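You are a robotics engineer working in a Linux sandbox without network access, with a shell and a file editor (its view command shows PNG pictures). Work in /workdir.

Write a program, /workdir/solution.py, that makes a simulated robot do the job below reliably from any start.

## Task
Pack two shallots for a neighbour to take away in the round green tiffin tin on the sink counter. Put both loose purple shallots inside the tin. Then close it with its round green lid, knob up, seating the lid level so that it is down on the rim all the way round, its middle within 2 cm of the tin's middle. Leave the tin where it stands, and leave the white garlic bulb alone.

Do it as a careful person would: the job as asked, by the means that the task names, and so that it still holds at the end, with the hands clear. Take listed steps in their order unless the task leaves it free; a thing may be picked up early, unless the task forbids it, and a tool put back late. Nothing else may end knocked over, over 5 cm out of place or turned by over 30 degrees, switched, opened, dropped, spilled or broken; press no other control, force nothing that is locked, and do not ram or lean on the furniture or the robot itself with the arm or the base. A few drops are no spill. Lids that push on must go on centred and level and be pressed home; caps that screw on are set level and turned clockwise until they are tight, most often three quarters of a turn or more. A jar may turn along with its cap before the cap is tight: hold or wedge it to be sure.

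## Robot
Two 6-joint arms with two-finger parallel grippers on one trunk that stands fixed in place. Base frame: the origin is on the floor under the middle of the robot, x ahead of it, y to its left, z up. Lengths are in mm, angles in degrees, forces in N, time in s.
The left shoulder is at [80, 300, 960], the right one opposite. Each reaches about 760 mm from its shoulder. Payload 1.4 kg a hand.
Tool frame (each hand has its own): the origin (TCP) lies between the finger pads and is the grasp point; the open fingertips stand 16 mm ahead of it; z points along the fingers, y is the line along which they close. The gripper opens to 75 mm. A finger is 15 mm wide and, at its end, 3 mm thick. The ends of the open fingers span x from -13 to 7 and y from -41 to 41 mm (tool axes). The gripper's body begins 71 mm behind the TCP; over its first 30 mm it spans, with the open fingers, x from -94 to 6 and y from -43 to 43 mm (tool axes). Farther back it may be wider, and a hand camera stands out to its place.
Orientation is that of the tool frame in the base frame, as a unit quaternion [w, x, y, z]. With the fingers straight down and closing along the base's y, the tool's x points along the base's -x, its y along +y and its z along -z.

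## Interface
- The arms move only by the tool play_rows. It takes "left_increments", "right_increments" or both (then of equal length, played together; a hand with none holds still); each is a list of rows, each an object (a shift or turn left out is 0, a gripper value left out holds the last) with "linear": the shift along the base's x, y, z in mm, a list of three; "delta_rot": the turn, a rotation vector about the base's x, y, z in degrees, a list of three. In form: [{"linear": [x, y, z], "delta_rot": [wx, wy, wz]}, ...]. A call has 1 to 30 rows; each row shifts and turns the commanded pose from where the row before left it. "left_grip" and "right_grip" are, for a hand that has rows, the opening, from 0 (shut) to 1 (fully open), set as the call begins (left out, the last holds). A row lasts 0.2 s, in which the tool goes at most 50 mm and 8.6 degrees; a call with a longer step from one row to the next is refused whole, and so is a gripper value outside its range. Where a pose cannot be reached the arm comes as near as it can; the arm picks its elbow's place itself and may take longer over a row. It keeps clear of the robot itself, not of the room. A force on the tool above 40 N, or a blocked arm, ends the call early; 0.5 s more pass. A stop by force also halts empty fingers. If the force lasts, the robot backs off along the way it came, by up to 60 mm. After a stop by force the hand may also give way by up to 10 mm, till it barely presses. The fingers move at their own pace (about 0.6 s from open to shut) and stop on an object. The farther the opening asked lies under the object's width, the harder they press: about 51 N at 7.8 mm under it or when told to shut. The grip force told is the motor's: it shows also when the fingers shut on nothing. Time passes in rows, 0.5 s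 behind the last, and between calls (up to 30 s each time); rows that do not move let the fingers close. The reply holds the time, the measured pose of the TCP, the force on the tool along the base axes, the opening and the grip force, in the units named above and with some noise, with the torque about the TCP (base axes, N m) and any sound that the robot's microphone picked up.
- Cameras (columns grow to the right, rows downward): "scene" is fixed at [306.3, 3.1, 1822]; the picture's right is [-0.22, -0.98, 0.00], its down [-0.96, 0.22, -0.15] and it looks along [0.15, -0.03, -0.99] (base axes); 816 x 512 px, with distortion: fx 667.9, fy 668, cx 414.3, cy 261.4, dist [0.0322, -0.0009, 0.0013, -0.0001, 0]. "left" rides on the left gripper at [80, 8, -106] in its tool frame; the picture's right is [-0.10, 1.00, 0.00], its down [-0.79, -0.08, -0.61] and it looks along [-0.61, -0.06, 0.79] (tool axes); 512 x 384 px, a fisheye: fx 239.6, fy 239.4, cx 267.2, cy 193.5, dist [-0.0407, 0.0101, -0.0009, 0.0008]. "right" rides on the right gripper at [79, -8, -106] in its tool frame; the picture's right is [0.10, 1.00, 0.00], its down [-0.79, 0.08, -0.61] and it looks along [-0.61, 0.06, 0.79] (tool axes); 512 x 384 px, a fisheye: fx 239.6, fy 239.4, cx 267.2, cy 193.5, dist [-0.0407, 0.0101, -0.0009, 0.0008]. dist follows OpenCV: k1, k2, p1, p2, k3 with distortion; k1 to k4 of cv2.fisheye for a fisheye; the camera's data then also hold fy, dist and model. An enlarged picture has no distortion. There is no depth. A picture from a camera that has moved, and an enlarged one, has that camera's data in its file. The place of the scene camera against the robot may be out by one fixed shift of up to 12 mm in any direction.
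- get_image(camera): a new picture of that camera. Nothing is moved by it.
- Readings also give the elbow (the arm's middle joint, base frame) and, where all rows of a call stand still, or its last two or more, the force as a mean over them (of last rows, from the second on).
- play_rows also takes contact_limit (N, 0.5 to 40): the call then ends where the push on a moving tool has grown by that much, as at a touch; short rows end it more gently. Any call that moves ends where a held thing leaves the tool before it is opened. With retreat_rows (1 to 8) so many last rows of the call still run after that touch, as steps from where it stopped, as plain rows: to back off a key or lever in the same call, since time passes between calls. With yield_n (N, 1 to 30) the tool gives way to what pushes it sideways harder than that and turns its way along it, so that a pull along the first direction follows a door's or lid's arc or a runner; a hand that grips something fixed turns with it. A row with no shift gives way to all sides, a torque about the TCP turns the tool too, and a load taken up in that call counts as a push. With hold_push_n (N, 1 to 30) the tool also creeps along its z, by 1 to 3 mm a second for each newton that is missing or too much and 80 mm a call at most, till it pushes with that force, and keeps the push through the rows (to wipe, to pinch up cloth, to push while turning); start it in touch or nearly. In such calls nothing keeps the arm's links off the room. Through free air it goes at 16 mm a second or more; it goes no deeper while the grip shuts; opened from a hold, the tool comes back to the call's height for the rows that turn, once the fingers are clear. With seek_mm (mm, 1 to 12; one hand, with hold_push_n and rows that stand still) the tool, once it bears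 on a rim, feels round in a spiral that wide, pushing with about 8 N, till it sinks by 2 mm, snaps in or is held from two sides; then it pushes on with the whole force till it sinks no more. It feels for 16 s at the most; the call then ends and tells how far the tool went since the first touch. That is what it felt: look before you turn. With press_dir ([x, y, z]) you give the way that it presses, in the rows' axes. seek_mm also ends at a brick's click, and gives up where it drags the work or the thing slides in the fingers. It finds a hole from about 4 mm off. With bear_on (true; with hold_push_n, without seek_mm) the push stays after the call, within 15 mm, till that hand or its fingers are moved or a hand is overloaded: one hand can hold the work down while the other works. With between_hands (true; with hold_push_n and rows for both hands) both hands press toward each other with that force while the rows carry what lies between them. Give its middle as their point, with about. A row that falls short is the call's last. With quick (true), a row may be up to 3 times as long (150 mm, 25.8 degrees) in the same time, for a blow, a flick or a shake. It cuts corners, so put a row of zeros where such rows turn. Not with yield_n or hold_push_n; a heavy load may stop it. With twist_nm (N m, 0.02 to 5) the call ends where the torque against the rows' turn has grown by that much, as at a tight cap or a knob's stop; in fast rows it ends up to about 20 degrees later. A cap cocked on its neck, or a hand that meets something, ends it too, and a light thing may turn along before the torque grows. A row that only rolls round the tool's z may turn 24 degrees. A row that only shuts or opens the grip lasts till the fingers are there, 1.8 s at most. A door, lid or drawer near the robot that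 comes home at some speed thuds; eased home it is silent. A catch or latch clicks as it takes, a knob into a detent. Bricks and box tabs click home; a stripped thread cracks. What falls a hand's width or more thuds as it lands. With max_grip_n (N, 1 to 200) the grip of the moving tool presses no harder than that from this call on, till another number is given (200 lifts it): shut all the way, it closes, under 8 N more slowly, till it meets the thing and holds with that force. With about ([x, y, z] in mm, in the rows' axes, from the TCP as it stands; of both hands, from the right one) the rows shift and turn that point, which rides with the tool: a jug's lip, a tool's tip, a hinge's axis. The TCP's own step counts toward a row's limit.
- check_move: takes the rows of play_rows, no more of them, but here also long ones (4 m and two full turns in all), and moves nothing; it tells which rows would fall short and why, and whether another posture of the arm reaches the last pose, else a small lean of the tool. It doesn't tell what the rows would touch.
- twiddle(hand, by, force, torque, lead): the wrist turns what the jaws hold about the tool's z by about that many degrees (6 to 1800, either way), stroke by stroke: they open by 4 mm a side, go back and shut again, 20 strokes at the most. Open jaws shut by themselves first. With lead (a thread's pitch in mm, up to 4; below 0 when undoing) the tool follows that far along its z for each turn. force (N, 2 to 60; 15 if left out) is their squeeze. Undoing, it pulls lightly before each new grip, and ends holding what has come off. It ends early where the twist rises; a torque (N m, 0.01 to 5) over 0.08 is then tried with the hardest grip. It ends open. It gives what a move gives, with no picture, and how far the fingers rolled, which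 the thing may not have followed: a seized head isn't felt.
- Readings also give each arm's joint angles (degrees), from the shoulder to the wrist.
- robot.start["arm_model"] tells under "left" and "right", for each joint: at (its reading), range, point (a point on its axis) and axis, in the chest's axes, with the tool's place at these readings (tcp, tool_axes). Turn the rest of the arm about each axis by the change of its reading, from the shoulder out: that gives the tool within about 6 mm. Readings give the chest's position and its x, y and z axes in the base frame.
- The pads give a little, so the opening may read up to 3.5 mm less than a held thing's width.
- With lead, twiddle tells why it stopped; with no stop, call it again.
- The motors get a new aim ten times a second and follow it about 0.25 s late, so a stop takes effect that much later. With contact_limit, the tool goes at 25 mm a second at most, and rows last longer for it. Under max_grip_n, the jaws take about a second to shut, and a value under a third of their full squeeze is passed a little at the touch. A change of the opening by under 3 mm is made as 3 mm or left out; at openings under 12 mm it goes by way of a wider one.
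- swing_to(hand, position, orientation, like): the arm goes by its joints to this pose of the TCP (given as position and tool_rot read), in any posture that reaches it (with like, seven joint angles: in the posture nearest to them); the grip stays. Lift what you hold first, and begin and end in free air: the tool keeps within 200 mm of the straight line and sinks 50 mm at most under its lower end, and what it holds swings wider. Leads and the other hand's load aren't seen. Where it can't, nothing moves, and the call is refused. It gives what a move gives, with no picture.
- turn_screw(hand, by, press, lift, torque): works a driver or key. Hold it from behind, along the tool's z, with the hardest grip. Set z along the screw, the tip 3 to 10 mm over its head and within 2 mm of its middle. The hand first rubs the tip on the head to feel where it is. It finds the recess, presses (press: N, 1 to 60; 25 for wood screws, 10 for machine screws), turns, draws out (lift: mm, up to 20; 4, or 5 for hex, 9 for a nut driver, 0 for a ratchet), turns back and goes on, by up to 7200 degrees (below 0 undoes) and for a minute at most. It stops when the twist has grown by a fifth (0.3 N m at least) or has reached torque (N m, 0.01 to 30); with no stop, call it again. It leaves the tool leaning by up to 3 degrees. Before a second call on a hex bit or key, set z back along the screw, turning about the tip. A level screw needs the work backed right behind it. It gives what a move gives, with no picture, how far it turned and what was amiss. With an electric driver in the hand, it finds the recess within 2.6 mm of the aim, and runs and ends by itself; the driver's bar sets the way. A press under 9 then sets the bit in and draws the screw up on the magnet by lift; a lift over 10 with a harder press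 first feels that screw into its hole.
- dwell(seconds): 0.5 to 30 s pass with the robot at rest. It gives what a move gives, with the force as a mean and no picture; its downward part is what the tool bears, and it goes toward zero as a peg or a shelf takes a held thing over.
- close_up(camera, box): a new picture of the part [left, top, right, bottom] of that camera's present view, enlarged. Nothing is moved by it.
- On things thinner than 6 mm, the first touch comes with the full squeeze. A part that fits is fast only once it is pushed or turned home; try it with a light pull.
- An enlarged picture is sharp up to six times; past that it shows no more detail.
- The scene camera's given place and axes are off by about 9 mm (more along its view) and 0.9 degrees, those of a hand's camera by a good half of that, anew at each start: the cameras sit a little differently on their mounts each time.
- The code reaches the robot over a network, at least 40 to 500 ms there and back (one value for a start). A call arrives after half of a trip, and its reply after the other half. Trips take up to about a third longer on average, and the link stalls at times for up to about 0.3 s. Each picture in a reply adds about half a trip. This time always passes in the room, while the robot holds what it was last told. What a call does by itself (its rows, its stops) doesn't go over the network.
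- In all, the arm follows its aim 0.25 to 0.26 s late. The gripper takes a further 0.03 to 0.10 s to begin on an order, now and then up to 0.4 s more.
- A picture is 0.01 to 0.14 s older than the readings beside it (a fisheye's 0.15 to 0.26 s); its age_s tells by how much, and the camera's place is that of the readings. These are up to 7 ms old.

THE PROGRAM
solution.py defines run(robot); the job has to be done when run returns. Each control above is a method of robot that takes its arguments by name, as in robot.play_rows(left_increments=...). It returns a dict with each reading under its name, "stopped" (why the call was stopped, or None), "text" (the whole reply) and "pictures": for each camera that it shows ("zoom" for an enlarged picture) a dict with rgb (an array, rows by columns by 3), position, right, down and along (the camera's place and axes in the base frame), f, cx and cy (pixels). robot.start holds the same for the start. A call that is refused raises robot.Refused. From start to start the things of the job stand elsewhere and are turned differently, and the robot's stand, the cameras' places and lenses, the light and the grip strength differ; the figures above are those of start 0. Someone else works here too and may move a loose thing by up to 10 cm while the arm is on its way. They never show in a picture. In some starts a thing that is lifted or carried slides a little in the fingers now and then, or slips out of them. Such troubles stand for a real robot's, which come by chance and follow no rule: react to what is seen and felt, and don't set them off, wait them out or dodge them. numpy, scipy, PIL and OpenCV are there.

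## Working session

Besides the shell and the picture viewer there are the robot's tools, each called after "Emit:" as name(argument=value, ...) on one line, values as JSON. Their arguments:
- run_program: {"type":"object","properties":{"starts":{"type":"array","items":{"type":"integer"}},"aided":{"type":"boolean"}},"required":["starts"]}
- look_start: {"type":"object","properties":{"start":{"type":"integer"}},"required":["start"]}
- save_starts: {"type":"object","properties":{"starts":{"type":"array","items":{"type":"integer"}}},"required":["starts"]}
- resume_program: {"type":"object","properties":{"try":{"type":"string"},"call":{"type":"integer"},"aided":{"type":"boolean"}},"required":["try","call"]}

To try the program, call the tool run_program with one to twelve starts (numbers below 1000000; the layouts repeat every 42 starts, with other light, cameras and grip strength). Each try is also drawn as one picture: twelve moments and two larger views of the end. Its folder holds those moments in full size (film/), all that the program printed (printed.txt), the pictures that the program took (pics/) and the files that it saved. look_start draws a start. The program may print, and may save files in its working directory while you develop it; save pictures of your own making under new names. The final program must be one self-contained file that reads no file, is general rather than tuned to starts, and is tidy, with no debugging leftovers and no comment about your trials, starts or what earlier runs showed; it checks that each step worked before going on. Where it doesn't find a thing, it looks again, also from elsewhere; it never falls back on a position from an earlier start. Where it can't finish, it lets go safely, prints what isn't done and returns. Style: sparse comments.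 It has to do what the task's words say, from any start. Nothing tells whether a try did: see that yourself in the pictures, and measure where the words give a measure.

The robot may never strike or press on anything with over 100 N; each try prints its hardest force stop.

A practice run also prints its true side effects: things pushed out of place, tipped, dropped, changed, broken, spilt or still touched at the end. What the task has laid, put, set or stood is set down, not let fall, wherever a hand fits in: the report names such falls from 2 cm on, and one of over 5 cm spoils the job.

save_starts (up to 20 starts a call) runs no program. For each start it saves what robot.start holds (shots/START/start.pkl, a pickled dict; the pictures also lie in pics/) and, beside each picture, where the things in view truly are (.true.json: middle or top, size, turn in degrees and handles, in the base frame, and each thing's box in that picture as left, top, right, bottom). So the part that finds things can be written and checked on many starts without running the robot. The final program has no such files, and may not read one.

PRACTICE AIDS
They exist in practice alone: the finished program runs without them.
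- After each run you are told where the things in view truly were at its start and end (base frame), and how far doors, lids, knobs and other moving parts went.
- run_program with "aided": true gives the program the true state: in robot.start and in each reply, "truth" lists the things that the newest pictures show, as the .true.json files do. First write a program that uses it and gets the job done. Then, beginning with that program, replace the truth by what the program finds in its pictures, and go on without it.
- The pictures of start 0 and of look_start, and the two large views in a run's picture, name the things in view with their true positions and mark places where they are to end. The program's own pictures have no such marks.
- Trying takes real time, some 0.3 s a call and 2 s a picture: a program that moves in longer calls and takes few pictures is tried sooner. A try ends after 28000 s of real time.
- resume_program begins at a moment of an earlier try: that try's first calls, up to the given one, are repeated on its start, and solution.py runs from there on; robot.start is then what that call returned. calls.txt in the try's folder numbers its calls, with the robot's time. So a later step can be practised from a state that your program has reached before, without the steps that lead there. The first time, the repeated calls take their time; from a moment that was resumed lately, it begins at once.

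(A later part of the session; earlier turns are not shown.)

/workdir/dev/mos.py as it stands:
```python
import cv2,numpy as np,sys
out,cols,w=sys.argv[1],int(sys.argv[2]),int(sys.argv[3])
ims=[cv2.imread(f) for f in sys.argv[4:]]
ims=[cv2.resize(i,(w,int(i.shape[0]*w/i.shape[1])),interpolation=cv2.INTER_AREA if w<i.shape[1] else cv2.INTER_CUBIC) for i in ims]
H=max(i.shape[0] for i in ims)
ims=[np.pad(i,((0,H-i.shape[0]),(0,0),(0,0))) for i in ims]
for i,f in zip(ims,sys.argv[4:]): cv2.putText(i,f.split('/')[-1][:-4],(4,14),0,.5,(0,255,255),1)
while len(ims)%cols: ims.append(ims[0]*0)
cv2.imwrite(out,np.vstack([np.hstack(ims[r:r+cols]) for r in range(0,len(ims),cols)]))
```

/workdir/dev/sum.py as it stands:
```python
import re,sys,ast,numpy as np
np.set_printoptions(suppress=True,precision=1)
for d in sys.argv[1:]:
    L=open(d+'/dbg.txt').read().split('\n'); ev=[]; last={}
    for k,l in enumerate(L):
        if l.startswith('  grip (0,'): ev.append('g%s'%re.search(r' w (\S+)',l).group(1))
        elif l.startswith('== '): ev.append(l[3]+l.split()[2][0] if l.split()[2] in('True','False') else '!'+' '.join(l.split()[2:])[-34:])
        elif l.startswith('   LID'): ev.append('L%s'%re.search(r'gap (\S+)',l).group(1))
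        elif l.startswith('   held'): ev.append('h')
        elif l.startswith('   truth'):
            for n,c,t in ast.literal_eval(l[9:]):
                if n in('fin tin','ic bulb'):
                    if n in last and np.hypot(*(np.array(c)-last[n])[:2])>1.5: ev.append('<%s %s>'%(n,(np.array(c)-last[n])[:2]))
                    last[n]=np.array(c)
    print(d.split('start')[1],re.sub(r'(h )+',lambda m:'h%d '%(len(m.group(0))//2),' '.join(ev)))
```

Emit:
run_program(starts=[203,204,205,206,207,208,209,182,179,189,195,198], aided=true)

```text
start 203: the program ran to its end; ended at 228 s after 105 calls; force stops 0; side effects: none; picture: runs/016_start203/film.png
truly, at the start (base frame, mm): shallot middle [665.0, -35.0, 880.0], turned -126.0 degrees; tiffin top [542.0, -71.0, 864.0], turned 88.0 degrees; shallot middle [442.0, -220.0, 881.0], turned 77.0 degrees; tiffin lid middle [485.0, 93.0, 888.0], turned 90.0 degrees; tiffin tin middle [542.0, -71.0, 890.0], turned 88.0 degrees; right stove knob middle [564.0, 303.0, 932.0], turned to -0.0 degrees (shut 0.0, open 160.0); left stove knob middle [550.0, 703.0, 932.0], turned to -0.0 degrees (shut 0.0, open 160.0)
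truly, at the end (base frame, mm): shallot middle [531.0, -69.0, 884.0], turned -149.0 degrees; tiffin top [539.0, -72.0, 864.0], turned 88.0 degrees; shallot middle [560.0, -62.0, 885.0], turned 94.0 degrees; tiffin lid middle [539.0, -72.0, 943.0], turned 73.0 degrees; tiffin tin middle [539.0, -72.0, 890.0], turned 88.0 degrees; right stove knob middle [564.0, 303.0, 932.0], turned to -0.0 degrees (shut 0.0, open 160.0)
truly, parts that move: right stove knob turns from 0 (shut) to 160 (open) degrees: -0 at the start, -0 to -0 on the way, -0 at the end; left stove knob turns from 0 (shut) to 160 (open) degrees: -0 at the start, -0 to -0 on the way, -0 at the end; right counter curtain fold slides from 0 (shut) to 410 (open) mm: 0 at the start, 0 to 0 on the way, 0 at the end
Done: both shallots are in the tin and the lid is seated.

start 204: the program ran to its end; ended at 249 s after 106 calls; force stops 0; side effects: none; picture: runs/016_start204/film.png
truly, at the start (base frame, mm): shallot middle [713.0, 80.0, 880.0], turned -131.0 degrees; tiffin top [626.0, -59.0, 864.0], turned 79.0 degrees; shallot middle [541.0, -185.0, 881.0], turned -11.0 degrees; tiffin lid middle [584.0, 163.0, 888.0], turned -164.0 degrees; tiffin tin middle [626.0, -59.0, 890.0], turned 79.0 degrees; right stove knob middle [614.0, 353.0, 932.0], turned to -0.0 degrees (shut 0.0, open 160.0)
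truly, at the end (base frame, mm): shallot middle [656.0, -69.0, 884.0], turned -173.0 degrees; tiffin top [625.0, -60.0, 864.0], turned 79.0 degrees; shallot middle [626.0, -57.0, 885.0], turned -3.0 degrees; tiffin lid middle [624.0, -61.0, 943.0], turned 178.0 degrees; tiffin tin middle [625.0, -60.0, 890.0], turned 79.0 degrees; right stove knob middle [614.0, 353.0, 932.0], turned to -0.0 degrees (shut 0.0, open 160.0)
truly, parts that move: right stove knob turns from 0 (shut) to 160 (open) degrees: -0 at the start, -0 to -0 on the way, -0 at the end; left stove knob turns from 0 (shut) to 160 (open) degrees: -0 at the start, -0 to -0 on the way, -0 at the end
Done: both shallots are in the tin and the lid is seated.

start 205: the program ran to its end; ended at 226 s after 105 calls; force stops 0; side effects: none; picture: runs/016_start205/film.png
truly, at the start (base frame, mm): shallot middle [668.0, 150.0, 880.0], turned 45.0 degrees; tiffin top [554.0, -26.0, 864.0], turned 70.0 degrees; shallot middle [503.0, -231.0, 881.0], turned 81.0 degrees; tiffin lid middle [509.0, 155.0, 888.0], turned -169.0 degrees; tiffin tin middle [554.0, -26.0, 890.0], turned 70.0 degrees; right stove knob middle [564.0, 353.0, 932.0], turned to -0.0 degrees (shut 0.0, open 160.0); garlic bulb middle [750.0, 30.0, 884.0], turned -90.0 degrees
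truly, at the end (base frame, mm): shallot middle [566.0, -38.0, 884.0], turned 33.0 degrees; shallot middle [561.0, -3.0, 885.0], turned 160.0 degrees; tiffin lid middle [555.0, -24.0, 943.0], turned 173.0 degrees; tiffin tin middle [554.0, -26.0, 890.0], turned 70.0 degrees; right stove knob middle [564.0, 353.0, 932.0], turned to -0.0 degrees (shut 0.0, open 160.0)
truly, parts that move: right stove knob turns from 0 (shut) to 160 (open) degrees: -0 at the start, -0 to -0 on the way, -0 at the end; left stove knob turns from 0 (shut) to 160 (open) degrees: -0 at the start, -0 to -0 on the way, -0 at the end
Done: both shallots are in the tin and the lid is seated.

start 206: the program ran to its end; ended at 343 s after 138 calls; force stops 0; side effects: none; picture: runs/016_start206/film.png
truly, at the start (base frame, mm): shallot middle [603.0, 128.0, 880.0], turned 66.0 degrees; tiffin top [490.0, 50.0, 864.0], turned -90.0 degrees; shallot middle [507.0, -72.0, 881.0], turned 78.0 degrees; tiffin lid middle [487.0, 190.0, 888.0], turned -90.0 degrees; tiffin tin middle [490.0, 50.0, 890.0], turned -90.0 degrees; right stove knob middle [564.0, 403.0, 932.0], turned to -0.0 degrees (shut 0.0, open 160.0); garlic bulb middle [750.0, 80.0, 884.0], turned -90.0 degrees
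truly, at the end (base frame, mm): tiffin lid middle [492.0, 51.0, 943.0], turned -132.0 degrees; tiffin tin middle [490.0, 50.0, 890.0], turned -90.0 degrees; right stove knob middle [564.0, 403.0, 932.0], turned to -0.0 degrees (shut 0.0, open 160.0)
truly, parts that move: right stove knob turns from 0 (shut) to 160 (open) degrees: -0 at the start, -0 to -0 on the way, -0 at the end
Trying again: missed the shallot.
Trying again: the lid is not seen in the hand.
Done: both shallots are in the tin and the lid is seated.

start 207: the program ran to its end; ended at 225 s after 99 calls; force stops 0; side effects: none; picture: runs/016_start207/film.png
truly, at the start (base frame, mm): shallot middle [657.0, 60.0, 880.0], turned 88.0 degrees; tiffin top [539.0, -3.0, 864.0], turned -95.0 degrees; shallot middle [493.0, -192.0, 881.0], turned -3.0 degrees; tiffin lid middle [537.0, 190.0, 888.0], turned -90.0 degrees; tiffin tin middle [539.0, -3.0, 890.0], turned -95.0 degrees; right stove knob middle [614.0, 403.0, 932.0], turned to -0.0 degrees (shut 0.0, open 160.0)
truly, at the end (base frame, mm): tiffin lid middle [540.0, -3.0, 943.0], turned -110.0 degrees; tiffin tin middle [539.0, -3.0, 890.0], turned -95.0 degrees; right stove knob middle [614.0, 403.0, 932.0], turned to -0.0 degrees (shut 0.0, open 160.0)
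truly, parts that move: right stove knob turns from 0 (shut) to 160 (open) degrees: -0 at the start, -0 to -0 on the way, -0 at the end; right counter curtain fold slides from 0 (shut) to 410 (open) mm: 0 at the start, 0 to 0 on the way, 0 at the end
Done: both shallots are in the tin and the lid is seated.

start 208: the program ran to its end; ended at 222 s after 99 calls; force stops 0; side effects: none; picture: runs/016_start208/film.png
truly, at the start (base frame, mm): shallot middle [695.0, 120.0, 880.0], turned 120.0 degrees; tiffin top [553.0, -50.0, 864.0], turned 176.0 degrees; shallot middle [444.0, -145.0, 881.0], turned 147.0 degrees; tiffin lid middle [578.0, 120.0, 888.0], turned 7.0 degrees; tiffin tin middle [553.0, -50.0, 890.0], turned 176.0 degrees; garlic bulb middle [750.0, 30.0, 884.0], turned -90.0 degrees
truly, at the end (base frame, mm): tiffin lid middle [553.0, -53.0, 943.0], turned -18.0 degrees; tiffin tin middle [553.0, -50.0, 890.0], turned 176.0 degrees; right stove knob middle [564.0, 353.0, 932.0], turned to -0.0 degrees (shut 0.0, open 160.0)
truly, parts that move: right stove knob turns from 0 (shut) to 160 (open) degrees: -0 at the start, -0 to -0 on the way, -0 at the end; left stove knob turns from 0 (shut) to 160 (open) degrees: -0 at the start, -0 to -0 on the way, -0 at the end
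Done: both shallots are in the tin and the lid is seated.

start 209: the program ran to its end; ended at 325 s after 136 calls; force stops 0; side effects: none; picture: runs/016_start209/film.png
truly, at the start (base frame, mm): shallot middle [609.0, 89.0, 880.0], turned -44.0 degrees; tiffin top [581.0, -44.0, 864.0], turned -2.0 degrees; shallot middle [459.0, -89.0, 881.0], turned 77.0 degrees; tiffin lid middle [485.0, 146.0, 888.0], turned -175.0 degrees; tiffin tin middle [581.0, -44.0, 890.0], turned -2.0 degrees; right stove knob middle [564.0, 353.0, 932.0], turned to -0.0 degrees (shut 0.0, open 160.0); garlic bulb middle [750.0, 30.0, 884.0], turned -90.0 degrees
truly, at the end (base frame, mm): tiffin top [581.0, -44.0, 864.0], turned -3.0 degrees; tiffin lid middle [581.0, -45.0, 943.0], turned -179.0 degrees; tiffin tin middle [581.0, -44.0, 890.0], turned -3.0 degrees; right stove knob middle [564.0, 353.0, 932.0], turned to -0.0 degrees (shut 0.0, open 160.0)
truly, parts that move: right stove knob turns from 0 (shut) to 160 (open) degrees: -0 at the start, -0 to -0 on the way, -0 at the end; left stove knob turns from 0 (shut) to 160 (open) degrees: -0 at the start, -0 to -0 on the way, -0 at the end; dish soap pump slides from 0 (shut) to 16 (open) mm: -0 at the start, -0 to -0 on the way, -0 at the end
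Trying again: the lid is not where it was.
Trying again: the right arm stopped: stopped in row 6 (right hand): the held thing left the tool; the commanded pose is now the measured one.
Done: both shallots are in the tin and the lid is seated.

start 182: the program ran to its end; ended at 205 s after 97 calls; force stops 0; side effects: none; picture: runs/016_start182/film.png
truly, at the start (base frame, mm): shallot middle [557.0, 62.0, 880.0], turned -119.0 degrees; tiffin top [435.0, -55.0, 864.0], turned 64.0 degrees; shallot middle [410.0, -207.0, 881.0], turned -152.0 degrees; tiffin lid middle [444.0, 148.0, 888.0], turned 95.0 degrees; tiffin tin middle [435.0, -55.0, 890.0], turned 64.0 degrees; right stove knob middle [514.0, 353.0, 932.0], turned to -0.0 degrees (shut 0.0, open 160.0); garlic bulb middle [700.0, 30.0, 884.0], turned -90.0 degrees
truly, at the end (base frame, mm): tiffin lid middle [436.0, -54.0, 943.0], turned 74.0 degrees; tiffin tin middle [435.0, -55.0, 890.0], turned 64.0 degrees; right stove knob middle [514.0, 353.0, 932.0], turned to -0.0 degrees (shut 0.0, open 160.0)
truly, parts that move: right stove knob turns from 0 (shut) to 160 (open) degrees: -0 at the start, -0 to -0 on the way, -0 at the end; left stove knob turns from 0 (shut) to 160 (open) degrees: -0 at the start, -0 to -0 on the way, -0 at the end; right counter curtain fold slides from 0 (shut) to 410 (open) mm: 0 at the start, 0 to 0 on the way, 0 at the end
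Done: both shallots are in the tin and the lid is seated.

start 179: the program ran to its end; ended at 375 s after 146 calls; force stops 0; side effects: none; picture: runs/016_start179/film.png
truly, at the start (base frame, mm): shallot middle [647.0, 88.0, 880.0], turned 145.0 degrees; tiffin top [584.0, -40.0, 864.0], turned 85.0 degrees; shallot middle [503.0, -148.0, 881.0], turned 7.0 degrees; tiffin lid middle [526.0, 169.0, 888.0], turned 12.0 degrees; tiffin tin middle [584.0, -40.0, 890.0], turned 85.0 degrees; right stove knob middle [564.0, 353.0, 932.0], turned to -0.0 degrees (shut 0.0, open 160.0); garlic bulb middle [750.0, 30.0, 884.0], turned -90.0 degrees
truly, at the end (base frame, mm): tiffin top [578.0, -43.0, 864.0], turned 84.0 degrees; tiffin lid middle [578.0, -43.0, 943.0], turned 1.0 degrees; tiffin tin middle [578.0, -43.0, 890.0], turned 84.0 degrees; right stove knob middle [564.0, 353.0, 932.0], turned to -0.0 degrees (shut 0.0, open 160.0); left stove knob middle [550.0, 753.0, 932.0], turned to -0.0 degrees (shut 0.0, open 160.0)
truly, parts that move: right stove knob turns from 0 (shut) to 160 (open) degrees: -0 at the start, -0 to -0 on the way, -0 at the end; left stove knob turns from 0 (shut) to 160 (open) degrees: -0 at the start, -0 to -0 on the way, -0 at the end
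Trying again: the right arm stopped: stopped in row 7 (right hand): the held thing left the tool; the commanded pose is now the measured one.
Trying again: the right arm stopped: stopped in row 16 (right hand): the held thing left the tool; the commanded pose is now the measured one.
Done: both shallots are in the tin and the lid is seated.

start 189: the program ran to its end; ended at 222 s after 104 calls; force stops 0; side effects: none; picture: runs/016_start189/film.png
truly, at the start (base frame, mm): shallot middle [595.0, 113.0, 880.0], turned 100.0 degrees; tiffin top [538.0, -19.0, 864.0], turned 6.0 degrees; shallot middle [467.0, -135.0, 881.0], turned 165.0 degrees; tiffin lid middle [487.0, 140.0, 888.0], turned -90.0 degrees; tiffin tin middle [538.0, -19.0, 890.0], turned 6.0 degrees; right stove knob middle [564.0, 353.0, 932.0], turned to -0.0 degrees (shut 0.0, open 160.0); garlic bulb middle [750.0, 30.0, 884.0], turned -90.0 degrees
truly, at the end (base frame, mm): tiffin lid middle [538.0, -19.0, 943.0], turned -102.0 degrees; tiffin tin middle [538.0, -19.0, 890.0], turned 6.0 degrees; right stove knob middle [564.0, 353.0, 932.0], turned to -0.0 degrees (shut 0.0, open 160.0)
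truly, parts that move: right stove knob turns from 0 (shut) to 160 (open) degrees: -0 at the start, -0 to -0 on the way, -0 at the end; left stove knob turns from 0 (shut) to 160 (open) degrees: -0 at the start, -0 to -0 on the way, -0 at the end
Done: both shallots are in the tin and the lid is seated.

start 195: the program ran to its end; ended at 260 s after 100 calls; force stops 0; side effects: none; picture: runs/016_start195/film.png
truly, at the start (base frame, mm): shallot middle [662.0, 66.0, 880.0], turned 163.0 degrees; tiffin top [474.0, -23.0, 864.0], turned 2.0 degrees; shallot middle [506.0, -277.0, 881.0], turned 175.0 degrees; tiffin lid middle [486.0, 167.0, 888.0], turned 84.0 degrees; tiffin tin middle [474.0, -23.0, 890.0], turned 2.0 degrees; right stove knob middle [564.0, 353.0, 932.0], turned to -0.0 degrees (shut 0.0, open 160.0); garlic bulb middle [750.0, 30.0, 884.0], turned -90.0 degrees
truly, at the end (base frame, mm): tiffin lid middle [476.0, -24.0, 943.0], turned 50.0 degrees; tiffin tin middle [474.0, -23.0, 890.0], turned 3.0 degrees; right stove knob middle [564.0, 353.0, 932.0], turned to -0.0 degrees (shut 0.0, open 160.0)
truly, parts that move: right stove knob turns from 0 (shut) to 160 (open) degrees: -0 at the start, -0 to -0 on the way, -0 at the end; left stove knob turns from 0 (shut) to 160 (open) degrees: -0 at the start, -0 to -0 on the way, -0 at the end; sink tap lever turns from 0 (shut) to 80 (open) degrees: -0 at the start, -0 to -0 on the way, -0 at the end
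Trying again: the lid is not where it was.
Done: both shallots are in the tin and the lid is seated.

start 198: the program ran to its end; ended at 255 s after 98 calls; force stops 0; side effects: none; picture: runs/016_start198/film.png
truly, at the start (base frame, mm): shallot middle [610.0, -26.0, 880.0], turned -58.0 degrees; tiffin top [438.0, -45.0, 864.0], turned 90.0 degrees; shallot middle [455.0, -184.0, 881.0], turned -127.0 degrees; tiffin lid middle [456.0, 113.0, 888.0], turned 9.0 degrees; tiffin tin middle [438.0, -45.0, 890.0], turned 90.0 degrees; right stove knob middle [514.0, 353.0, 932.0], turned to -0.0 degrees (shut 0.0, open 160.0); garlic bulb middle [700.0, 30.0, 884.0], turned -90.0 degrees
truly, at the end (base frame, mm): tiffin lid middle [440.0, -45.0, 943.0], turned -13.0 degrees; tiffin tin middle [438.0, -45.0, 890.0], turned 89.0 degrees; right stove knob middle [514.0, 353.0, 932.0], turned to -0.0 degrees (shut 0.0, open 160.0)
truly, parts that move: right stove knob turns from 0 (shut) to 160 (open) degrees: -0 at the start, -0 to -0 on the way, -0 at the end; left stove knob turns from 0 (shut) to 160 (open) degrees: -0 at the start, -0 to -0 on the way, -0 at the end
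Trying again: the lid is not where it was.
Done: both shallots are in the tin and the lid is seated.
```

```bash
cd /workdir; python3 dev/sum.py runs/016_*; grep -v '^  plan\|truth' runs/016_start206/dbg.txt | cut -c1-230 | sed -n 1,70p
```

```text
179 g29.0 fF g29.2 fF <fin tin [-6. -3.]> fT g38.9 !anded pose is now the measured one L-53.1 L-54.1 L-54.7 g38.9 h1 !anded pose is now the measured one L6.0 L7.6 L7.2 g39.1 h5 cF L-0.2 L0.6 cT
182 g28.6 fF g30.2 fF fT g39.1 h6 cF L0.1 L0.4 cT
189 g28.1 fF g30.4 fF fT g38.9 h5 cF L2.7 L1.6 cT
195 g26.9 fF g29.2 fF fT !the lid is not where it was g38.9 h5 cF L-0.3 L1.4 cT
198 g31.6 fF g32.2 fF fT !the lid is not where it was g38.9 h5 cF L0.2 L0.6 cT
203 g30.8 fF g27.4 <fin tin [-3. -1.]> fF fT g38.9 h5 cF L0.8 L1.1 cT
204 g29.2 fF g28.1 fF fT g38.9 h6 cF L-0.4 L-0.4 cT
205 g29.4 fF g33.1 fF fT g38.9 h7 cF L0.9 L0.2 cT
206 g0.0 !missed the shallot g31.4 fF g29.4 fF fT g38.9 h1 !the lid is not seen in the hand L-54.2 L-54.0 L-54.0 g38.9 h5 cF L1.0 L2.4 cT
207 g31.3 fF g28.1 fF fT g38.9 h6 cF L0.1 L0.8 cT
208 g29.0 fF g31.2 fF fT g39.0 h5 cF L1.5 L0.1 cT
209 g28.5 fF g31.7 fF fT !the lid is not where it was g38.9 !anded pose is now the measured one L-52.9 L-55.1 L-55.0 g39.1 h6 cF L0.2 L0.0 cT
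  glide t 2.1 to [397.7 300.  954.1] err [ 1.  -1.4  0.3] [-0.1 -0.1  0.1] F [1.0, 0.1, -2.1] w 75.0  calls 1
mount [ 3.4 -2.4 -8.6] [-0.3  0.2 -0.4]
  glide t 9.4 to [ 397.4 -300.1  953.6] err [ 0.  -1.5  0. ] [ 0.  -0.2  0. ] F [-0.7, 0.0, -2.1] w 75.0  calls 1
mount [3.3 1.3 0. ] [-0.6  0.3  0.2]
gather v1 corner [398.5 141.5 860. ] ('tin', [464, 75, 860]) ('lid', [462, 217, 860]) ('shallot', [481, -50, 860]) ('shallot', [577, 153, 860]) ('garlic', [724, 104, 860]) packed []
  travel left t 20.2 at [ 322.2  153.8 1033.4] dq [-0.1 -0.4 -0.2  0.   0.1  0.1] w 75.0
look v2 left dx [-31.4  23.5  -1.3] dr [-0.7 -0.1  1.5] z 2.0 -> shift [-31.4  23.5  -1.3] twist [-0.7 -0.1  1.5] tin:1.00/0.90 lid:1.00/0.84 shallot:0.62/0.79 shallot:0.77/1.00 th [[0.7, -1.2], [-0.8, -1.6], [0.5, 1.0], [1.5, 0.4
  travel left t 25.6 at [ 256.9  482.8 1005.4] dq [ 0.1  0.3  0.3  0.3 -0.2 -0.3] w 75.0
  travel right t 31.0 at [ 319.5  -62.9 1028.9] dq [-0.2  0.2  0.  -0.1 -0.2  0.5] w 75.0
look v3 right dx [-16.5  -1.1 -16.1] dr [0.  7.1 0.6] z 1.8 -> shift [-16.5  -1.1 -16.1] twist [0.  7.1 0.6] tin:0.88/0.96 lid:0.28/1.00 shallot:1.00/0.92 shallot:0.10/0.00 th [[0.5, 0.1], [-0.5, 0.8], [1.0, -0.8], [0.0, 0.0]]
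  travel right t 43.0 at [474.1 -53.7 964.6] dq [ 0.1 -0.  -0.2 -3.4 -0.   0.1] w 75.0
look v4 right dx [ 0.1  1.7 -8.8] dr [ 2.9 -0.7 -1. ] z 1.9 -> shift [-16.4   0.6 -25. ] twist [ 2.9  6.4 -0.4] tin:0.59/0.66 lid:0.02/0.00 shallot:1.00/0.77 shallot:0.56/0.64 th [[0.1, -3.1], [1.6, -1.7], [-1.3, 1.9], [-0.5, 2.4]
  grip (63.94971775750255,) w 64.0 0.0 at [472.9 -53.2 951.6] F [-5.4, -3.2, -4.2]
  glide t 47.7 to [460.7 -61.7 961.1] err [ 6.8  3.9 -0.8] [ 0.7 -1.4  0.2] F [6.0, 2.9, 0.9] w 64.0  calls 1
  glide t 51.8 to [469.5 -51.6 917.1] err [0.3 1.8 2. ] [ 0.3 -0.1 -0.2] F [5.7, 4.1, 1.4] w 64.0 3 calls 2
look v5 right dx [-0.8 -0.4  0.5] dr [ 1.2  0.1 -0.3] z 1.4 -> shift [-17.2   0.2 -24.5] twist [ 4.1  6.5 -0.7] tin:0.56/0.54 lid:0.00/0.00 shallot:1.00/0.79 shallot:0.46/0.44 th [[-0.3, -0.3], [1.7, -3.4], [-0.4, 1.6], [-0.0, 2.5
  glide t 54.7 to [471.7 -48.5 906.3] err [ 0.4 -1.5  2.1] [-0.3  0.1  0.2] F [3.1, 2.1, 1.3] w 64.0 3 calls 1
  glide t 60.1 to [478.2 -44.5 881.1] err [-1.2 -0.2  0.8] [-0.1  0.   0.2] F [2.3, 0.7, -2.2] w 64.0 2 calls 3
  grip (0, 18.0) w 0.0 31.3 at [478.3 -42.6 884.8] F [4.8, 2.7, 0.7]
  grip (63.752484698857785,) w 63.8 0.1 at [477.7 -43.  884.2] F [3.3, 2.8, 0.3]
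   !! fill missed the shallot
== fill missed the shallot
  glide t 70.9 to [468.9 -50.2 917.1] err [0.4 0.5 0.7] [ 0.3 -0.3  0.1] F [-1.1, -0.1, -2.7] w 63.8  calls 1
  glide t 73.1 to [459.6 -60.3 961.1] err [0.4 1.5 2.2] [ 0.2 -0.6  0.2] F [-1.8, -0.6, -2.0] w 63.8  calls 1
  grip (75.0,) w 74.9 0.1 at [460.1 -59.6 964.5] F [-2.2, -0.2, -2.9]
  travel right t 80.8 at [ 272.6 -457.7  991.3] dq [ 0.4 -0.6 -0.7  0.8 -0.   0.4] w 74.9
gather v6 corner [398.5 141.5 860. ] ('tin', [464, 75, 860]) ('lid', [462, 217, 860]) ('shallot', [486, -53, 860]) ('shallot', [577, 153, 860]) ('garlic', [724, 104, 860]) packed []
  travel left t 95.6 at [464.1 -12.4 963.7] dq [ 0.1  0.4 -1.1  0.6  0.3  0.1] w 75.0
look v7 left dx [ 6.   2.8 -1.5] dr [ 0.7  0.5 -0. ] z 0.9 -> shift [-25.4  26.4  -2.9] twist [0.  0.4 1.5] tin:0.58/0.94 lid:0.00/0.00 shallot:1.00/0.79 shallot:0.67/0.54 th [[-1.3, -1.9], [0.0, 0.0], [-0.2, 1.4], [-0.4, -0.5]]
  grip (56.495491325840256,) w 56.0 0.1 at [470.1  -9.6 962.1] F [-1.3, 1.3, 0.1]
  glide t 101.2 to [468.2 -38.6 918.3] err [ 0.4 -1.1  2.4] [-0.2 -0.4 -0.1] F [-4.5, 4.7, -0.8] w 56.0 3 calls 1
look v8 left dx [ 0.8  0.3 -0.7] dr [ 0.1  0.1 -0. ] z 0.6 -> shift [-24.6  26.7  -3.5] twist [0.2 0.5 1.5] tin:0.47/0.81 lid:0.00/0.00 shallot:1.00/0.77 shallot:0.00/0.00 th [[-0.5, -0.0], [0.0, 0.0], [-0.9, -0.5], [0.0, 0.0]]
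  glide t 104.0 to [471.4 -42.4 907.6] err [ 0.7 -1.4  3. ] [-0.5 -0.5  0.1] F [0.4, -0.3, 2.4] w 56.0 3 calls 1
  glide t 106.5 to [480.8 -50.2 882.4] err [-0.2  1.2 -0.8] [ 0.3  0.3 -0.1] F [-7.3, 6.2, -0.5] w 56.0 2 calls 1
  grip (0, 18.0) w 31.4 16.0 at [480.8 -51.1 880.1] F [-0.3, 0.9, 1.7]
  glide t 112.8 to [467.4 -39.1 918.4] err [-0.8  1.3 -6.4] [ 0.5  0.9 -0.1] F [5.5, -4.9, -0.2] w 31.4  calls 1
  glide t 115.3 to [461.7 -12.6 962.4] err [-0.6 -1.1 -3.8] [ 0.4  0.4 -0.1] F [0.2, -1.4, -1.4] w 31.4  calls 1
  travel left t 119.7 at [466.3  69.5 965.1] dq [-0.2  0.2  0.3  0.6  0.3  0.1] w 30.7
look v9 left dx [-2.6 -1.1  0.8] dr [-0.4 -0.1  0.6] z 0.4 -> shift [-27.2  25.6  -2.7] twist [-0.2  0.4  2.1] tin:0.74/0.84 lid:0.37/1.00 shallot:1.00/0.64 th [[1.6, 1.5], [-0.7, -1.7], [0.1, 0.6]]
  glide t 122.2 to [471.4  70.  969.7] err [-0.6 -0.4 -5.3] [ 0.5  0.6 -0.1] F [-4.6, 3.2, -1.0] w 30.7 4 calls 1
  glide t 127.6 to [475.4  69.6 925.7] err [ 2.3 -1.1  2.1] [-0.2 -0.4 -0.2] F [-4.9, 3.0, -3.8] w 30.6 3 calls 3
  glide t 130.8 to [478.   68.2 889.7] err [0.2 1.  0.5] [-0.2 -0.1  0.3] F [-1.0, 1.3, 1.2] w 30.4  calls 1
  grip (46.0,) w 46.4 0.1 at [479.   69.6 889.8] F [0.8, -0.5, 0.7]
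  glide t 134.9 to [475.4  69.6 925.7] err [-1.1  1.9 -2. ] [0.2 0.1 0. ] F [0.9, -0.2, -2.4] w 46.4  calls 1
  glide t 137.2 to [471.4  70.  969.7] err [-0.1  1.9 -0.4] [0.1 0.1 0.2] F [-0.3, 0.9, -2.8] w 46.4  calls 1
== fill False
  grip (75.0,) w 75.0 0.0 at [471.1  71.8 970.5] F [2.3, -0.8, -1.3]
  travel left t 145.1 at [ 261.6  484.8 1008.9] dq [-0.1 -0.6  0.2 -0.  -0.2  0.2] w 75.0
gather v10 corner [398.5 141.5 860. ] ('tin', [465, 75, 860]) ('lid', [517, 273, 860]) ('shallot', [578, 153, 860]) ('garlic', [724, 104, 860]) packed [[488.0, 61.0]]
  travel left t 156.0 at [533.7 155.1 961.6] dq [ 0.  -0.7  1.  -0.3  0.2 -0.1] w 75.0
look v11 left dx [0.9 2.4 1.9] dr [ 0.4 -0.3 -0.2] z 0.3 -> shift [-26.3  27.9  -0.8] twist [0.2 0.1 1.9] tin:0.54/0.84 lid:1.00/0.87 shallot:1.00/0.64 th [[-0.5, -0.0], [-0.0, -0.7], [0.2, -0.0]]
  grip (70.10655718483203,) w 69.0 0.1 at [535.4 157.  963.7] F [-2.1, 0.8, -0.1]
  glide t 162.9 to [557.4 157.5 916.5] err [ 1.6  0.  -0.8] [ 0.1 -0.1 -0. ] F [-3.8, 1.5, -0.7] w 69.0 3 calls 2
look v12 left dx [-0.1 -1.3 -0.6] dr [0.  0.2 0. ] z 0.4 -> shift [-26.4  26.7  -1.4] twist [0.2 0.4 1.9] tin:0.46/0.83 lid:0.71/0.93 shallot:1.00/0.67 th [[0.2, 0.6], [-0.6, 0.7], [0.5, 0.6]]
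  glide t 165.6 to [562.7 156.8 905.7] err [-2.8 -0.2 -1.2] [ 0.3  0.8 -0.1] F [-3.3, 0.6, 1.0] w 69.0 3 calls 1
  glide t 169.4 to [573.8 153.6 880.5] err [0.5 0.4 0.9] [-0.1  0.1  0.3] F [-0.5, 0.2, -0.4] w 69.0 2 calls 2
  grip (0, 18.0) w 29.4 15.1 at [573.2 154.3 880.2] F [-1.3, 0.5, 0.7]
  glide t 176.7 to [557.9 158.1 916.5] err [-2.9  1.5 -8.5] [ 0.6  1.2 -0.1] F [-0.2, -0.2, -2.1] w 29.4  calls 1
  glide t 179.1 to [535.9 154.6 960.5] err [ 0.   1.4 -1.8] [ 0.1  0.2 -0.1] F [6.5, -2.3, 0.3] w 29.4  calls 1
  travel left t 183.8 at [417.7  83.3 971.1] dq [ 0.1 -0.1  0.4 -0.5  0.2 -0. ] w 29.4
look v13 left dx [ 1.3  2.2 -0.3] dr [ 0.1 -0.7 -0.2] z 0.5 -> shift [-25.1  28.9  -1.7] twist [ 0.3 -0.3  1.7] tin:0.72/0.72 lid:1.00/0.88 th [[-0.3, 0.0], [-0.1, -0.8]]
  glide t 186.2 to [416.   82.3 972.4] err [ 0.   1.4 -3.2] [-0.1  0.1  0. ] F [-5.6, 3.8, -3.8] w 29.4 4 calls 1
  glide t 192.7 to [439.   86.5 928.4] err [ 1.8 -0.7  3. ] [-0.6 -0.5  0.1] F [5.6, -3.8, 0.1] w 29.1 3 calls 3
  glide t 195.6 to [451.8  79.3 892.4] err [-0.8 -0.2  0.9] [-0.  -0.1  0.2] F [-3.8, 2.7, -0.1] w 29.1  calls 1
  grip (46.0,) w 46.1 0.1 at [451.3  79.6 893.6] F [-0.8, 0.0, -0.3]
  glide t 200.6 to [439.   86.5 928.4] err [-4.6  2.2 -4.2] [0.9 1.1 0. ] F [6.3, -3.6, 0.5] w 46.1  calls 1
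  glide t 202.8 to [416.   82.3 972.4] err [-4.8  2.7 -1.1] [ 0.8  1.  -0.1] F [-0.5, 0.9, -1.4] w 46.1  calls 1
== fill False
  grip (75.0,) w 75.0 0.0 at [411.5  85.  971.8] F [5.6, -3.3, 2.6]
  travel left t 210.5 at [ 263.9  489.5 1010.2] dq [ 0.  -0.7  0.3 -0.3 -0.   0.2] w 75.0
```

View /workdir/runs/016_start179/film.png

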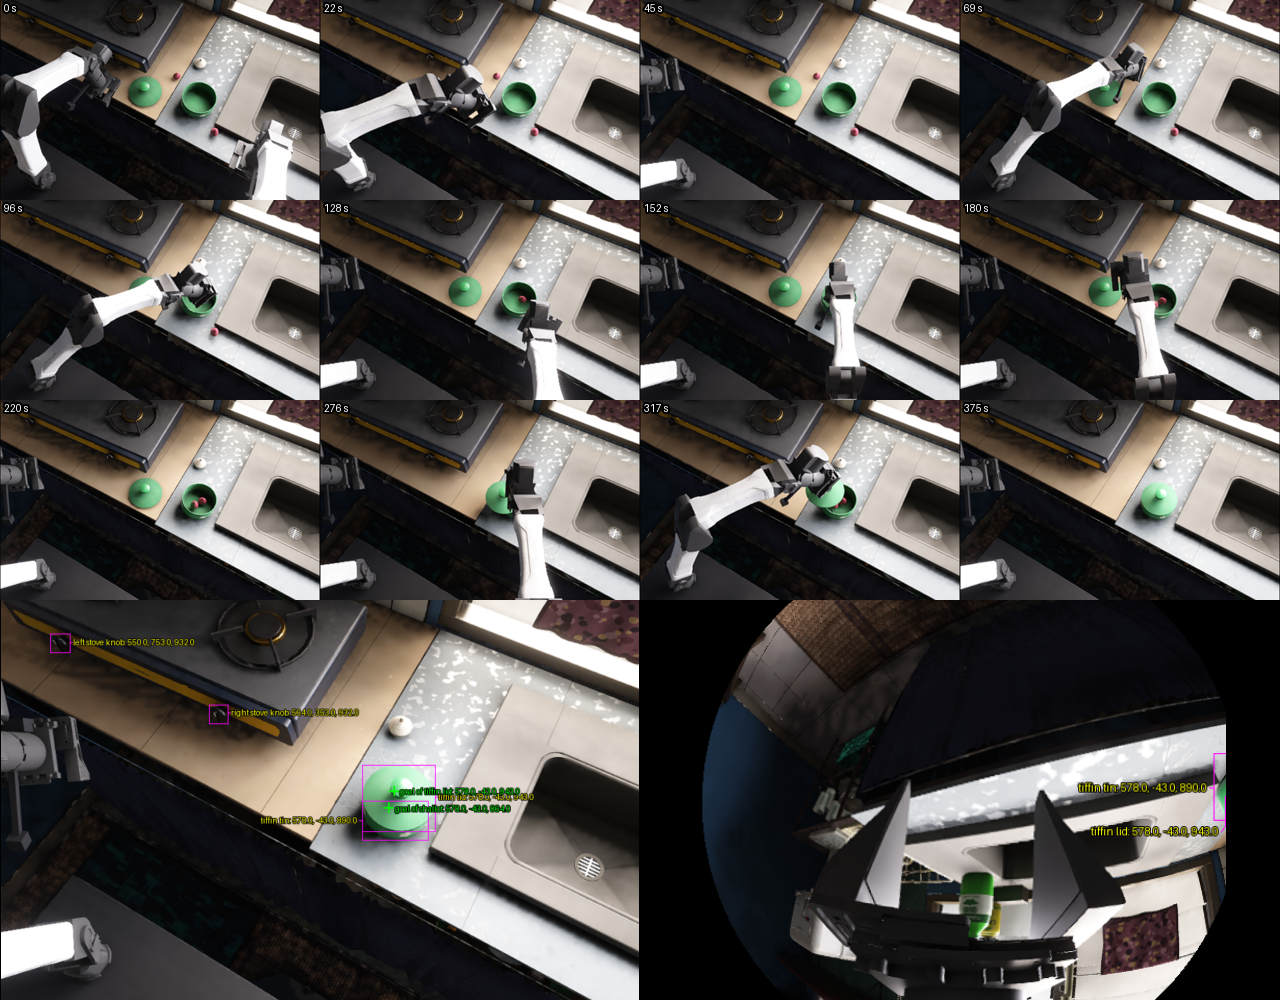

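```bash
cd /workdir; grep -v 'truth' runs/016_start179/dbg.txt | cut -c1-200 | awk '/== fill False/{c++} c>=1' | sed -n 1,75p
```

```text
== fill False
  grip (75.0,) w 74.9 0.0 at [569.8 -67.8 962.7] F [2.0, -1.1, -1.1]
  travel left t 109.8 at [ 288.4  447.9 1018.7] dq [ 0.  -0.3 -0.1 -0.6  0.1 -0.1] w 74.9
gather v7 corner [426.   53.5 860. ] ('tin', [585, -54, 860]) ('lid', [528, 158, 860]) ('shallot', [503, -163, 860]) ('garlic', [756, 16, 860]) packed [[606.0, -66.0]]
  plan left cost 9.6 gap 3.8 [ 2.3 41.2 -3.9 -0.2  0.  11.  39.4 29.7] end [570.5 -51.4 897.5]
  plan right cost 4.9 gap 9.7 [-27.3  26.    3.7  -0.2   0.1   7.7  37.  -39.4] end [571.4 -50.9 895.4]
  plan left cost 0.6 gap 6.5 [25.  49.7 -0.5  0.1 70.7 11.6  7.1] end [ 497.3 -160.5  877.2]
  plan right cost 0.2 gap 6.0 [-20.9  34.1  -0.1   0.   66.1   4.3  -5.7] end [ 497.5 -162.2  878.1]
  travel right t 119.8 at [ 497.4 -169.8  959.6] dq [-0.3  0.2 -0.4  0.   0.2 -0.1] w 75.1
look v8 right dx [ 2.  -1.9 -6. ] dr [ 1.3 -0.9 -1.5] z 1.0 -> shift [  1.6 -20.8 -15.1] twist [ 3.9  4.8 -2.9] tin:0.87/0.91 lid:0.27/0.88 shallot:1.00/0.87 th [[-0.3, 0.6], [0.7, -1.9], [-1.0, 1.9]]
  plan right cost 0.2 gap 6.0 [-20.9  34.1  -0.1   0.   66.1   4.3  -5.7] end [ 496.5 -160.4  878.1]
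  grip (66.13070801432029,) w 66.1 0.0 at [ 499.3 -171.3  953.5] F [-1.3, -2.3, -0.5]
  glide t 125.1 to [ 494.7 -161.   914.1] err [-0.9 -0.8 -0.6] [-0.2  0.4 -0.1] F [0.1, -0.5, 1.2] w 66.1 3 calls 1
look v9 right dx [ 0.8 -0.2  0.3] dr [ 0.3 -0.1 -0.1] z 0.3 -> shift [  2.5 -21.  -14.8] twist [ 4.1  4.7 -2.9] tin:0.78/0.93 lid:0.30/0.97 shallot:1.00/0.85 th [[-0.5, 0.4], [-0.4, -0.9], [-0.6, 0.8]
  plan right cost 0.2 gap 6.0 [-20.9  34.1  -0.1   0.   66.1   4.3  -5.7] end [ 496.  -159.6  878.1]
  glide t 127.9 to [ 494.7 -160.   903.3] err [-0.9 -0.5 -1. ] [-0.2 -0.   0. ] F [-1.0, -0.3, 2.6] w 66.1 3 calls 1
  glide t 130.4 to [ 496.  -159.6  878.1] err [-0.1 -0.7  0. ] [ 0.1  0.1 -0. ] F [-0.3, -0.7, 1.7] w 66.1 2 calls 1
  grip (0, 18.0) w 29.2 15.1 at [ 495.2 -160.5  877. ] F [-0.4, 0.0, 1.5]
  glide t 137.6 to [ 494.2 -160.2  914.1] err [-0.4  0.2 -0.4] [0.  0.3 0.1] F [0.5, 0.2, -2.9] w 29.2  calls 1
  glide t 139.9 to [ 493.7 -166.4  958.1] err [-1.4  2.7 -0.9] [0.  0.4 0.6] F [-0.5, 0.5, -2.1] w 29.2  calls 1
  plan right cost 5.7 gap 7.8 [-24.9  23.9  10.6  -0.3   0.2   7.7  49.7   2.3] end [568.9 -46.4 891.7]
  travel right t 143.7 at [524.9 -66.1 972. ] dq [-0.1  0.6 -1.1  0.5  0.2 -0.1] w 29.2
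look v10 right dx [-1.  -4.9  0.2] dr [ 0.7 -1.2 -0.2] z 0.9 -> shift [  1.5 -25.9 -14.6] twist [ 4.8  3.5 -3.1] tin:0.77/0.91 lid:0.78/0.85 th [[1.0, 0.4], [-0.6, 1.5]]
  plan right cost 6.6 gap 6.9 [-24.9  25.3   9.9  -0.3   0.2   7.8  49.9   1.1] end [569.2 -46.  891.8]
  glide t 146.2 to [524.  -67.3 971.8] err [ 0.6 -0.3 -0.6] [-0.1  0.4  0.2] F [1.8, 0.6, -0.7] w 29.2 4 calls 1
  glide t 149.2 to [549.  -56.  927.8] err [1.8 0.1 1.6] [ 0.1 -0.4 -0. ] F [-6.4, -4.4, -2.2] w 29.2 3 calls 1
  glide t 152.2 to [569.2 -46.  891.8] err [ 0.4  1.  -0.1] [ 0.1 -0.5 -0.2] F [-6.2, -4.9, -1.7] w 29.2  calls 1
  grip (46.0,) w 46.3 0.0 at [571.4 -44.1 892.3] F [-8.2, -3.1, -1.6]
  glide t 156.8 to [549.  -56.  927.8] err [-3.2 -2.1 -4.2] [-0.6  0.7 -0. ] F [7.5, 3.7, 0.9] w 46.3  calls 1
  glide t 159.3 to [524.  -67.3 971.8] err [-4.8 -1.8 -1.7] [-0.6  0.7  0.1] F [8.5, 3.8, 2.3] w 46.3  calls 1
== fill False
  grip (75.0,) w 75.1 0.0 at [518.4 -69.4 969.8] F [5.4, 3.1, 1.4]
  travel right t 167.5 at [ 287.9 -485.2  995.7] dq [ 0.  -1.   0.8 -0.2 -0.2 -0.3] w 75.1
gather v11 corner [426.   53.5 860. ] ('tin', [580, -57, 860]) ('lid', [528, 158, 860]) ('garlic', [756, 16, 860]) packed [[600.0, -69.0], [574.0, -53.0]]
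== fill True
gather v12 corner [426.   53.5 860. ] ('tin', [580, -57, 860]) ('lid', [528, 158, 860]) ('garlic', [756, 16, 860]) packed [[601.0, -69.0], [574.0, -53.0]]
  plan left cost 0.3 gap 22.6 [-0.6 51.6  0.  14.1 -0.1] end [576.3 -54.6 957.2]
  plan left cost 0.3 gap 18.1 [-0.  51.6  0.   0.   0. ] end [524.8 159.1 902.7]
  plan right cost 0.1 gap 22.0 [-0.1 42.   0.   0.   0.2] end [575.5 -58.7 957.9]
  plan right cost 0.3 gap 18.0 [-1.4 50.9  0.  15.9  0.3] end [525.6 155.2 902.7]
  travel right t 183.2 at [515.5 146.2 975.8] dq [ 0.  -0.2  0.2 -1.  -0.2  0.2] w 75.1
look v13 right dx [  6.4  -0.4 -12.6] dr [-1.4  2.1  1.5] z 1.8 -> shift [  7.8 -26.3 -27.2] twist [ 3.4  5.6 -1.6] tin:0.10/1.00 lid:0.80/0.98 th [[-0.6, -0.1], [-1.5, 0.2]]
  plan right cost 0.3 gap 18.0 [-1.4 50.9  0.  15.9  0.3] end [524.1 155.5 902.8]
  glide t 185.9 to [512.5 144.6 972.8] err [-2.4 -1.   2.4] [0.1 0.4 0.1] F [7.4, 6.7, 3.5] w 75.1  calls 1
  glide t 191.4 to [519.  150.5 934.3] err [ 0.9 -0.6  4. ] [ 0.2 -0.2 -0.1] F [4.5, 4.5, -0.9] w 75.1 3 calls 3
look v14 right dx [ 0.3  0.9 -1.4] dr [-0.1  0.3  0.1] z 0.5 -> shift [  8.2 -25.4 -28.5] twist [ 3.3  5.9 -1.5] tin:0.02/0.00 lid:1.00/0.95 th [[-0.1, -0.2], [-0.7, -2.0]]
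  plan right cost 0.3 gap 18.0 [-1.4 50.9  0.  15.9  0.3] end [523.4 153.5 902.8]
  glide t 196.0 to [519.8 150.  924.8] err [-1.   0.2 -1.7] [-0.1  0.1  0. ] F [-7.3, -8.8, -1.4] w 75.1 3 calls 2
  glide t 198.1 to [523.4 153.5 902.8] err [-0.7  0.1  2.6] [-0.1  0.2 -0.1] F [-1.1, -1.7, 0.9] w 75.1 2 calls 1
  grip (0, 45.0) w 38.9 41.3 at [522.9 153.7 900.2] F [-2.5, -2.4, 0.4]
    text stopped in row 7 (right hand): the held thing left the tool; the commanded pose is now the measured one
   !! follow the right arm stopped: stopped in row 7 (right hand): the held thing left the tool; the commanded pose is now the measured one
   !! glide the right arm stopped: stopped in row 7 (right hand): the held thing left the tool; the commanded pose is now the measured one
  glide t 204.3 to [518.3 148.5 934.3] err [1.2 1.1 3.6] [ 0.3 -0.3  0. ] F [-3.3, -4.1, -0.4] w 1.4  calls 1
   !! close the right arm stopped: stopped in row 7 (right hand): the held thing left the tool; the commanded pose is now the measured one
== close the right arm stopped: stopped in row 7 (right hand): the held thing left the tool; the commanded pose is now the measured one
  glide t 206.5 to [511.8 142.6 972.8] err [-0.4  1.4 -2.8] [ 0.1 -0.4  0. ] F [0.3, -0.1, -2.0] w 0.0  calls 1
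  grip (75.0,) w 75.1 0.0 at [510.9 143.5 975.5] F [-0.7, -1.5, -2.2]
  travel right t 218.5 at [ 296.  -486.3  976.4] dq [-0.1  0.3  0.7 -0.3 -0.1 -0.6] w 75.1
gather v15 corner [426.   53.5 860. ] ('tin', [580, -57, 860]) ('lid', [523, 154, 860]) ('garlic', [756, 16, 860]) packed []
  travel left t 225.0 at [427.3 184.2 993.1] dq [ 0.1 -0.2  1.3  0.1  0.1 -0.2] w 74.9
look v16 left dx [1.2 1.8 3.7] dr [ 0.   0.  -0.6] z 0.5 -> shift [ -1.7 -12.5  10. ] twist [ 2.4 -3.2  1.4] tin:0.89/0.84 lid:0.86/0.98 th [[-0.4, -0.5], [0.1, -0.2]]
   LID-tin [-57.4 210.    0.3] tilt 1.1 gap -53.1
  plan left cost 0.3 gap 22.5 [-1. 51.  0. 15.  0.] end [575.9 -55.1 957.2]
  plan left cost 0.3 gap 18.0 [ 0.  51.   0.   0.   0.2] end [518.7 153.5 903.1]
  plan right cost 0.1 gap 22.0 [-0.  42.   0.   0.   0.1] end [575.1 -59.2 957.9]
  plan right cost 0.2 gap 17.8 [-0.3 48.   0.  13.7  0. ] end [519.5 149.4 903.3]
  travel left t 235.1 at [ 289.9  449.1 1021.2] dq [-0.2 -0.2  0.1 -0.7  0.2 -0.2] w 74.9
  travel right t 244.8 at [511.  142.2 975.8] dq [ 0.1 -0.1  0.3 -1.1 -0.   0.3] w 75.1
look v17 right dx [ 0.3 -0.8  1.6] dr [ 0.1  0.1 -0.3] z 0.5 -> shift [  8.5 -26.2 -26.9] twist [ 3.5  6.  -1.8] tin:0.18/1.00 lid:0.75/0.99 th [[-0.8, 1.0], [0.5, 0.7]]
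   LID-tin [-56.1 209.7  -0.1] tilt 0.5 gap -54.1
  plan right cost 0.2 gap 17.8 [-0.3 48.   0.  13.7  0. ] end [519.1 150.8 902.9]
  glide t 248.4 to [514.7 146.5 934.4] err [-0.   0.3 -4.4] [-0.   0.3  0.2] F [1.0, 1.0, 2.7] w 75.1 3 calls 1
look v18 right dx [0.3 0.3 0.2] dr [-0.  0. -0.] z 0.2 -> shift [  8.8 -25.9 -26.7] twist [ 3.5  6.  -1.8] tin:0.16/0.93 lid:1.00/0.98 th [[-0.2, -0.5], [-0.8, 0.1]]
   LID-tin [-56.7 210.3  -1. ] tilt 0.7 gap -54.7
```

```bash
cd /workdir; ls runs/016_start206 | head -20; python3 dev/mos.py /tmp/m.jpg 2 800 runs/016_start206/v03* runs/016_start206/v04* runs/016_start206/v05* runs/016_start206/v02*; grep truth runs/016_start206/dbg.txt | head -6
```

```text
calls.txt
dbg.txt
film
film.png
looks.pkl
moves.pkl
pics
printed.txt
solution.py
v01_gather.jpg
v02_left.jpg
v03_right.jpg
v04_right.jpg
v05_right.jpg
v06_gather.jpg
v07_left.jpg
v08_left.jpg
v09_left.jpg
v10_gather.jpg
v11_left.jpg
   truth [('shallot', [603.0, 128.0, 880.0], 0), ('shallot', [507.0, -72.0, 881.0], 0), ('fin lid', [487.0, 190.0, 888.0], 0), ('fin tin', [490.0, 50.0, 890.0], 0)]
   truth [('shallot', [603.0, 128.0, 880.0], 0), ('shallot', [507.0, -72.0, 881.0], 0), ('fin lid', [487.0, 190.0, 888.0], 0), ('fin tin', [490.0, 50.0, 890.0], 0)]
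   truth [('shallot', [603.0, 128.0, 880.0], 0), ('shallot', [507.0, -72.0, 881.0], 0), ('fin lid', [487.0, 190.0, 888.0], 0), ('fin tin', [490.0, 50.0, 890.0], 0)]
   truth [('shallot', [603.0, 128.0, 880.0], 0), ('shallot', [507.0, -72.0, 881.0], 0), ('fin lid', [487.0, 190.0, 888.0], 0), ('fin tin', [490.0, 50.0, 890.0], 0), ('ic bulb', [750.0, 80.0, 884.0], 0)]
   truth [('shallot', [603.0, 128.0, 880.0], 0), ('shallot', [507.0, -72.0, 881.0], 0), ('fin lid', [487.0, 190.0, 888.0], 0), ('fin tin', [490.0, 50.0, 890.0], 0), ('ic bulb', [750.0, 80.0, 884.0], 0)]
   truth [('shallot', [603.0, 128.0, 880.0], 0), ('shallot', [512.0, -76.0, 881.0], 0), ('fin lid', [487.0, 190.0, 888.0], 0), ('fin tin', [490.0, 50.0, 890.0], 0)]
```

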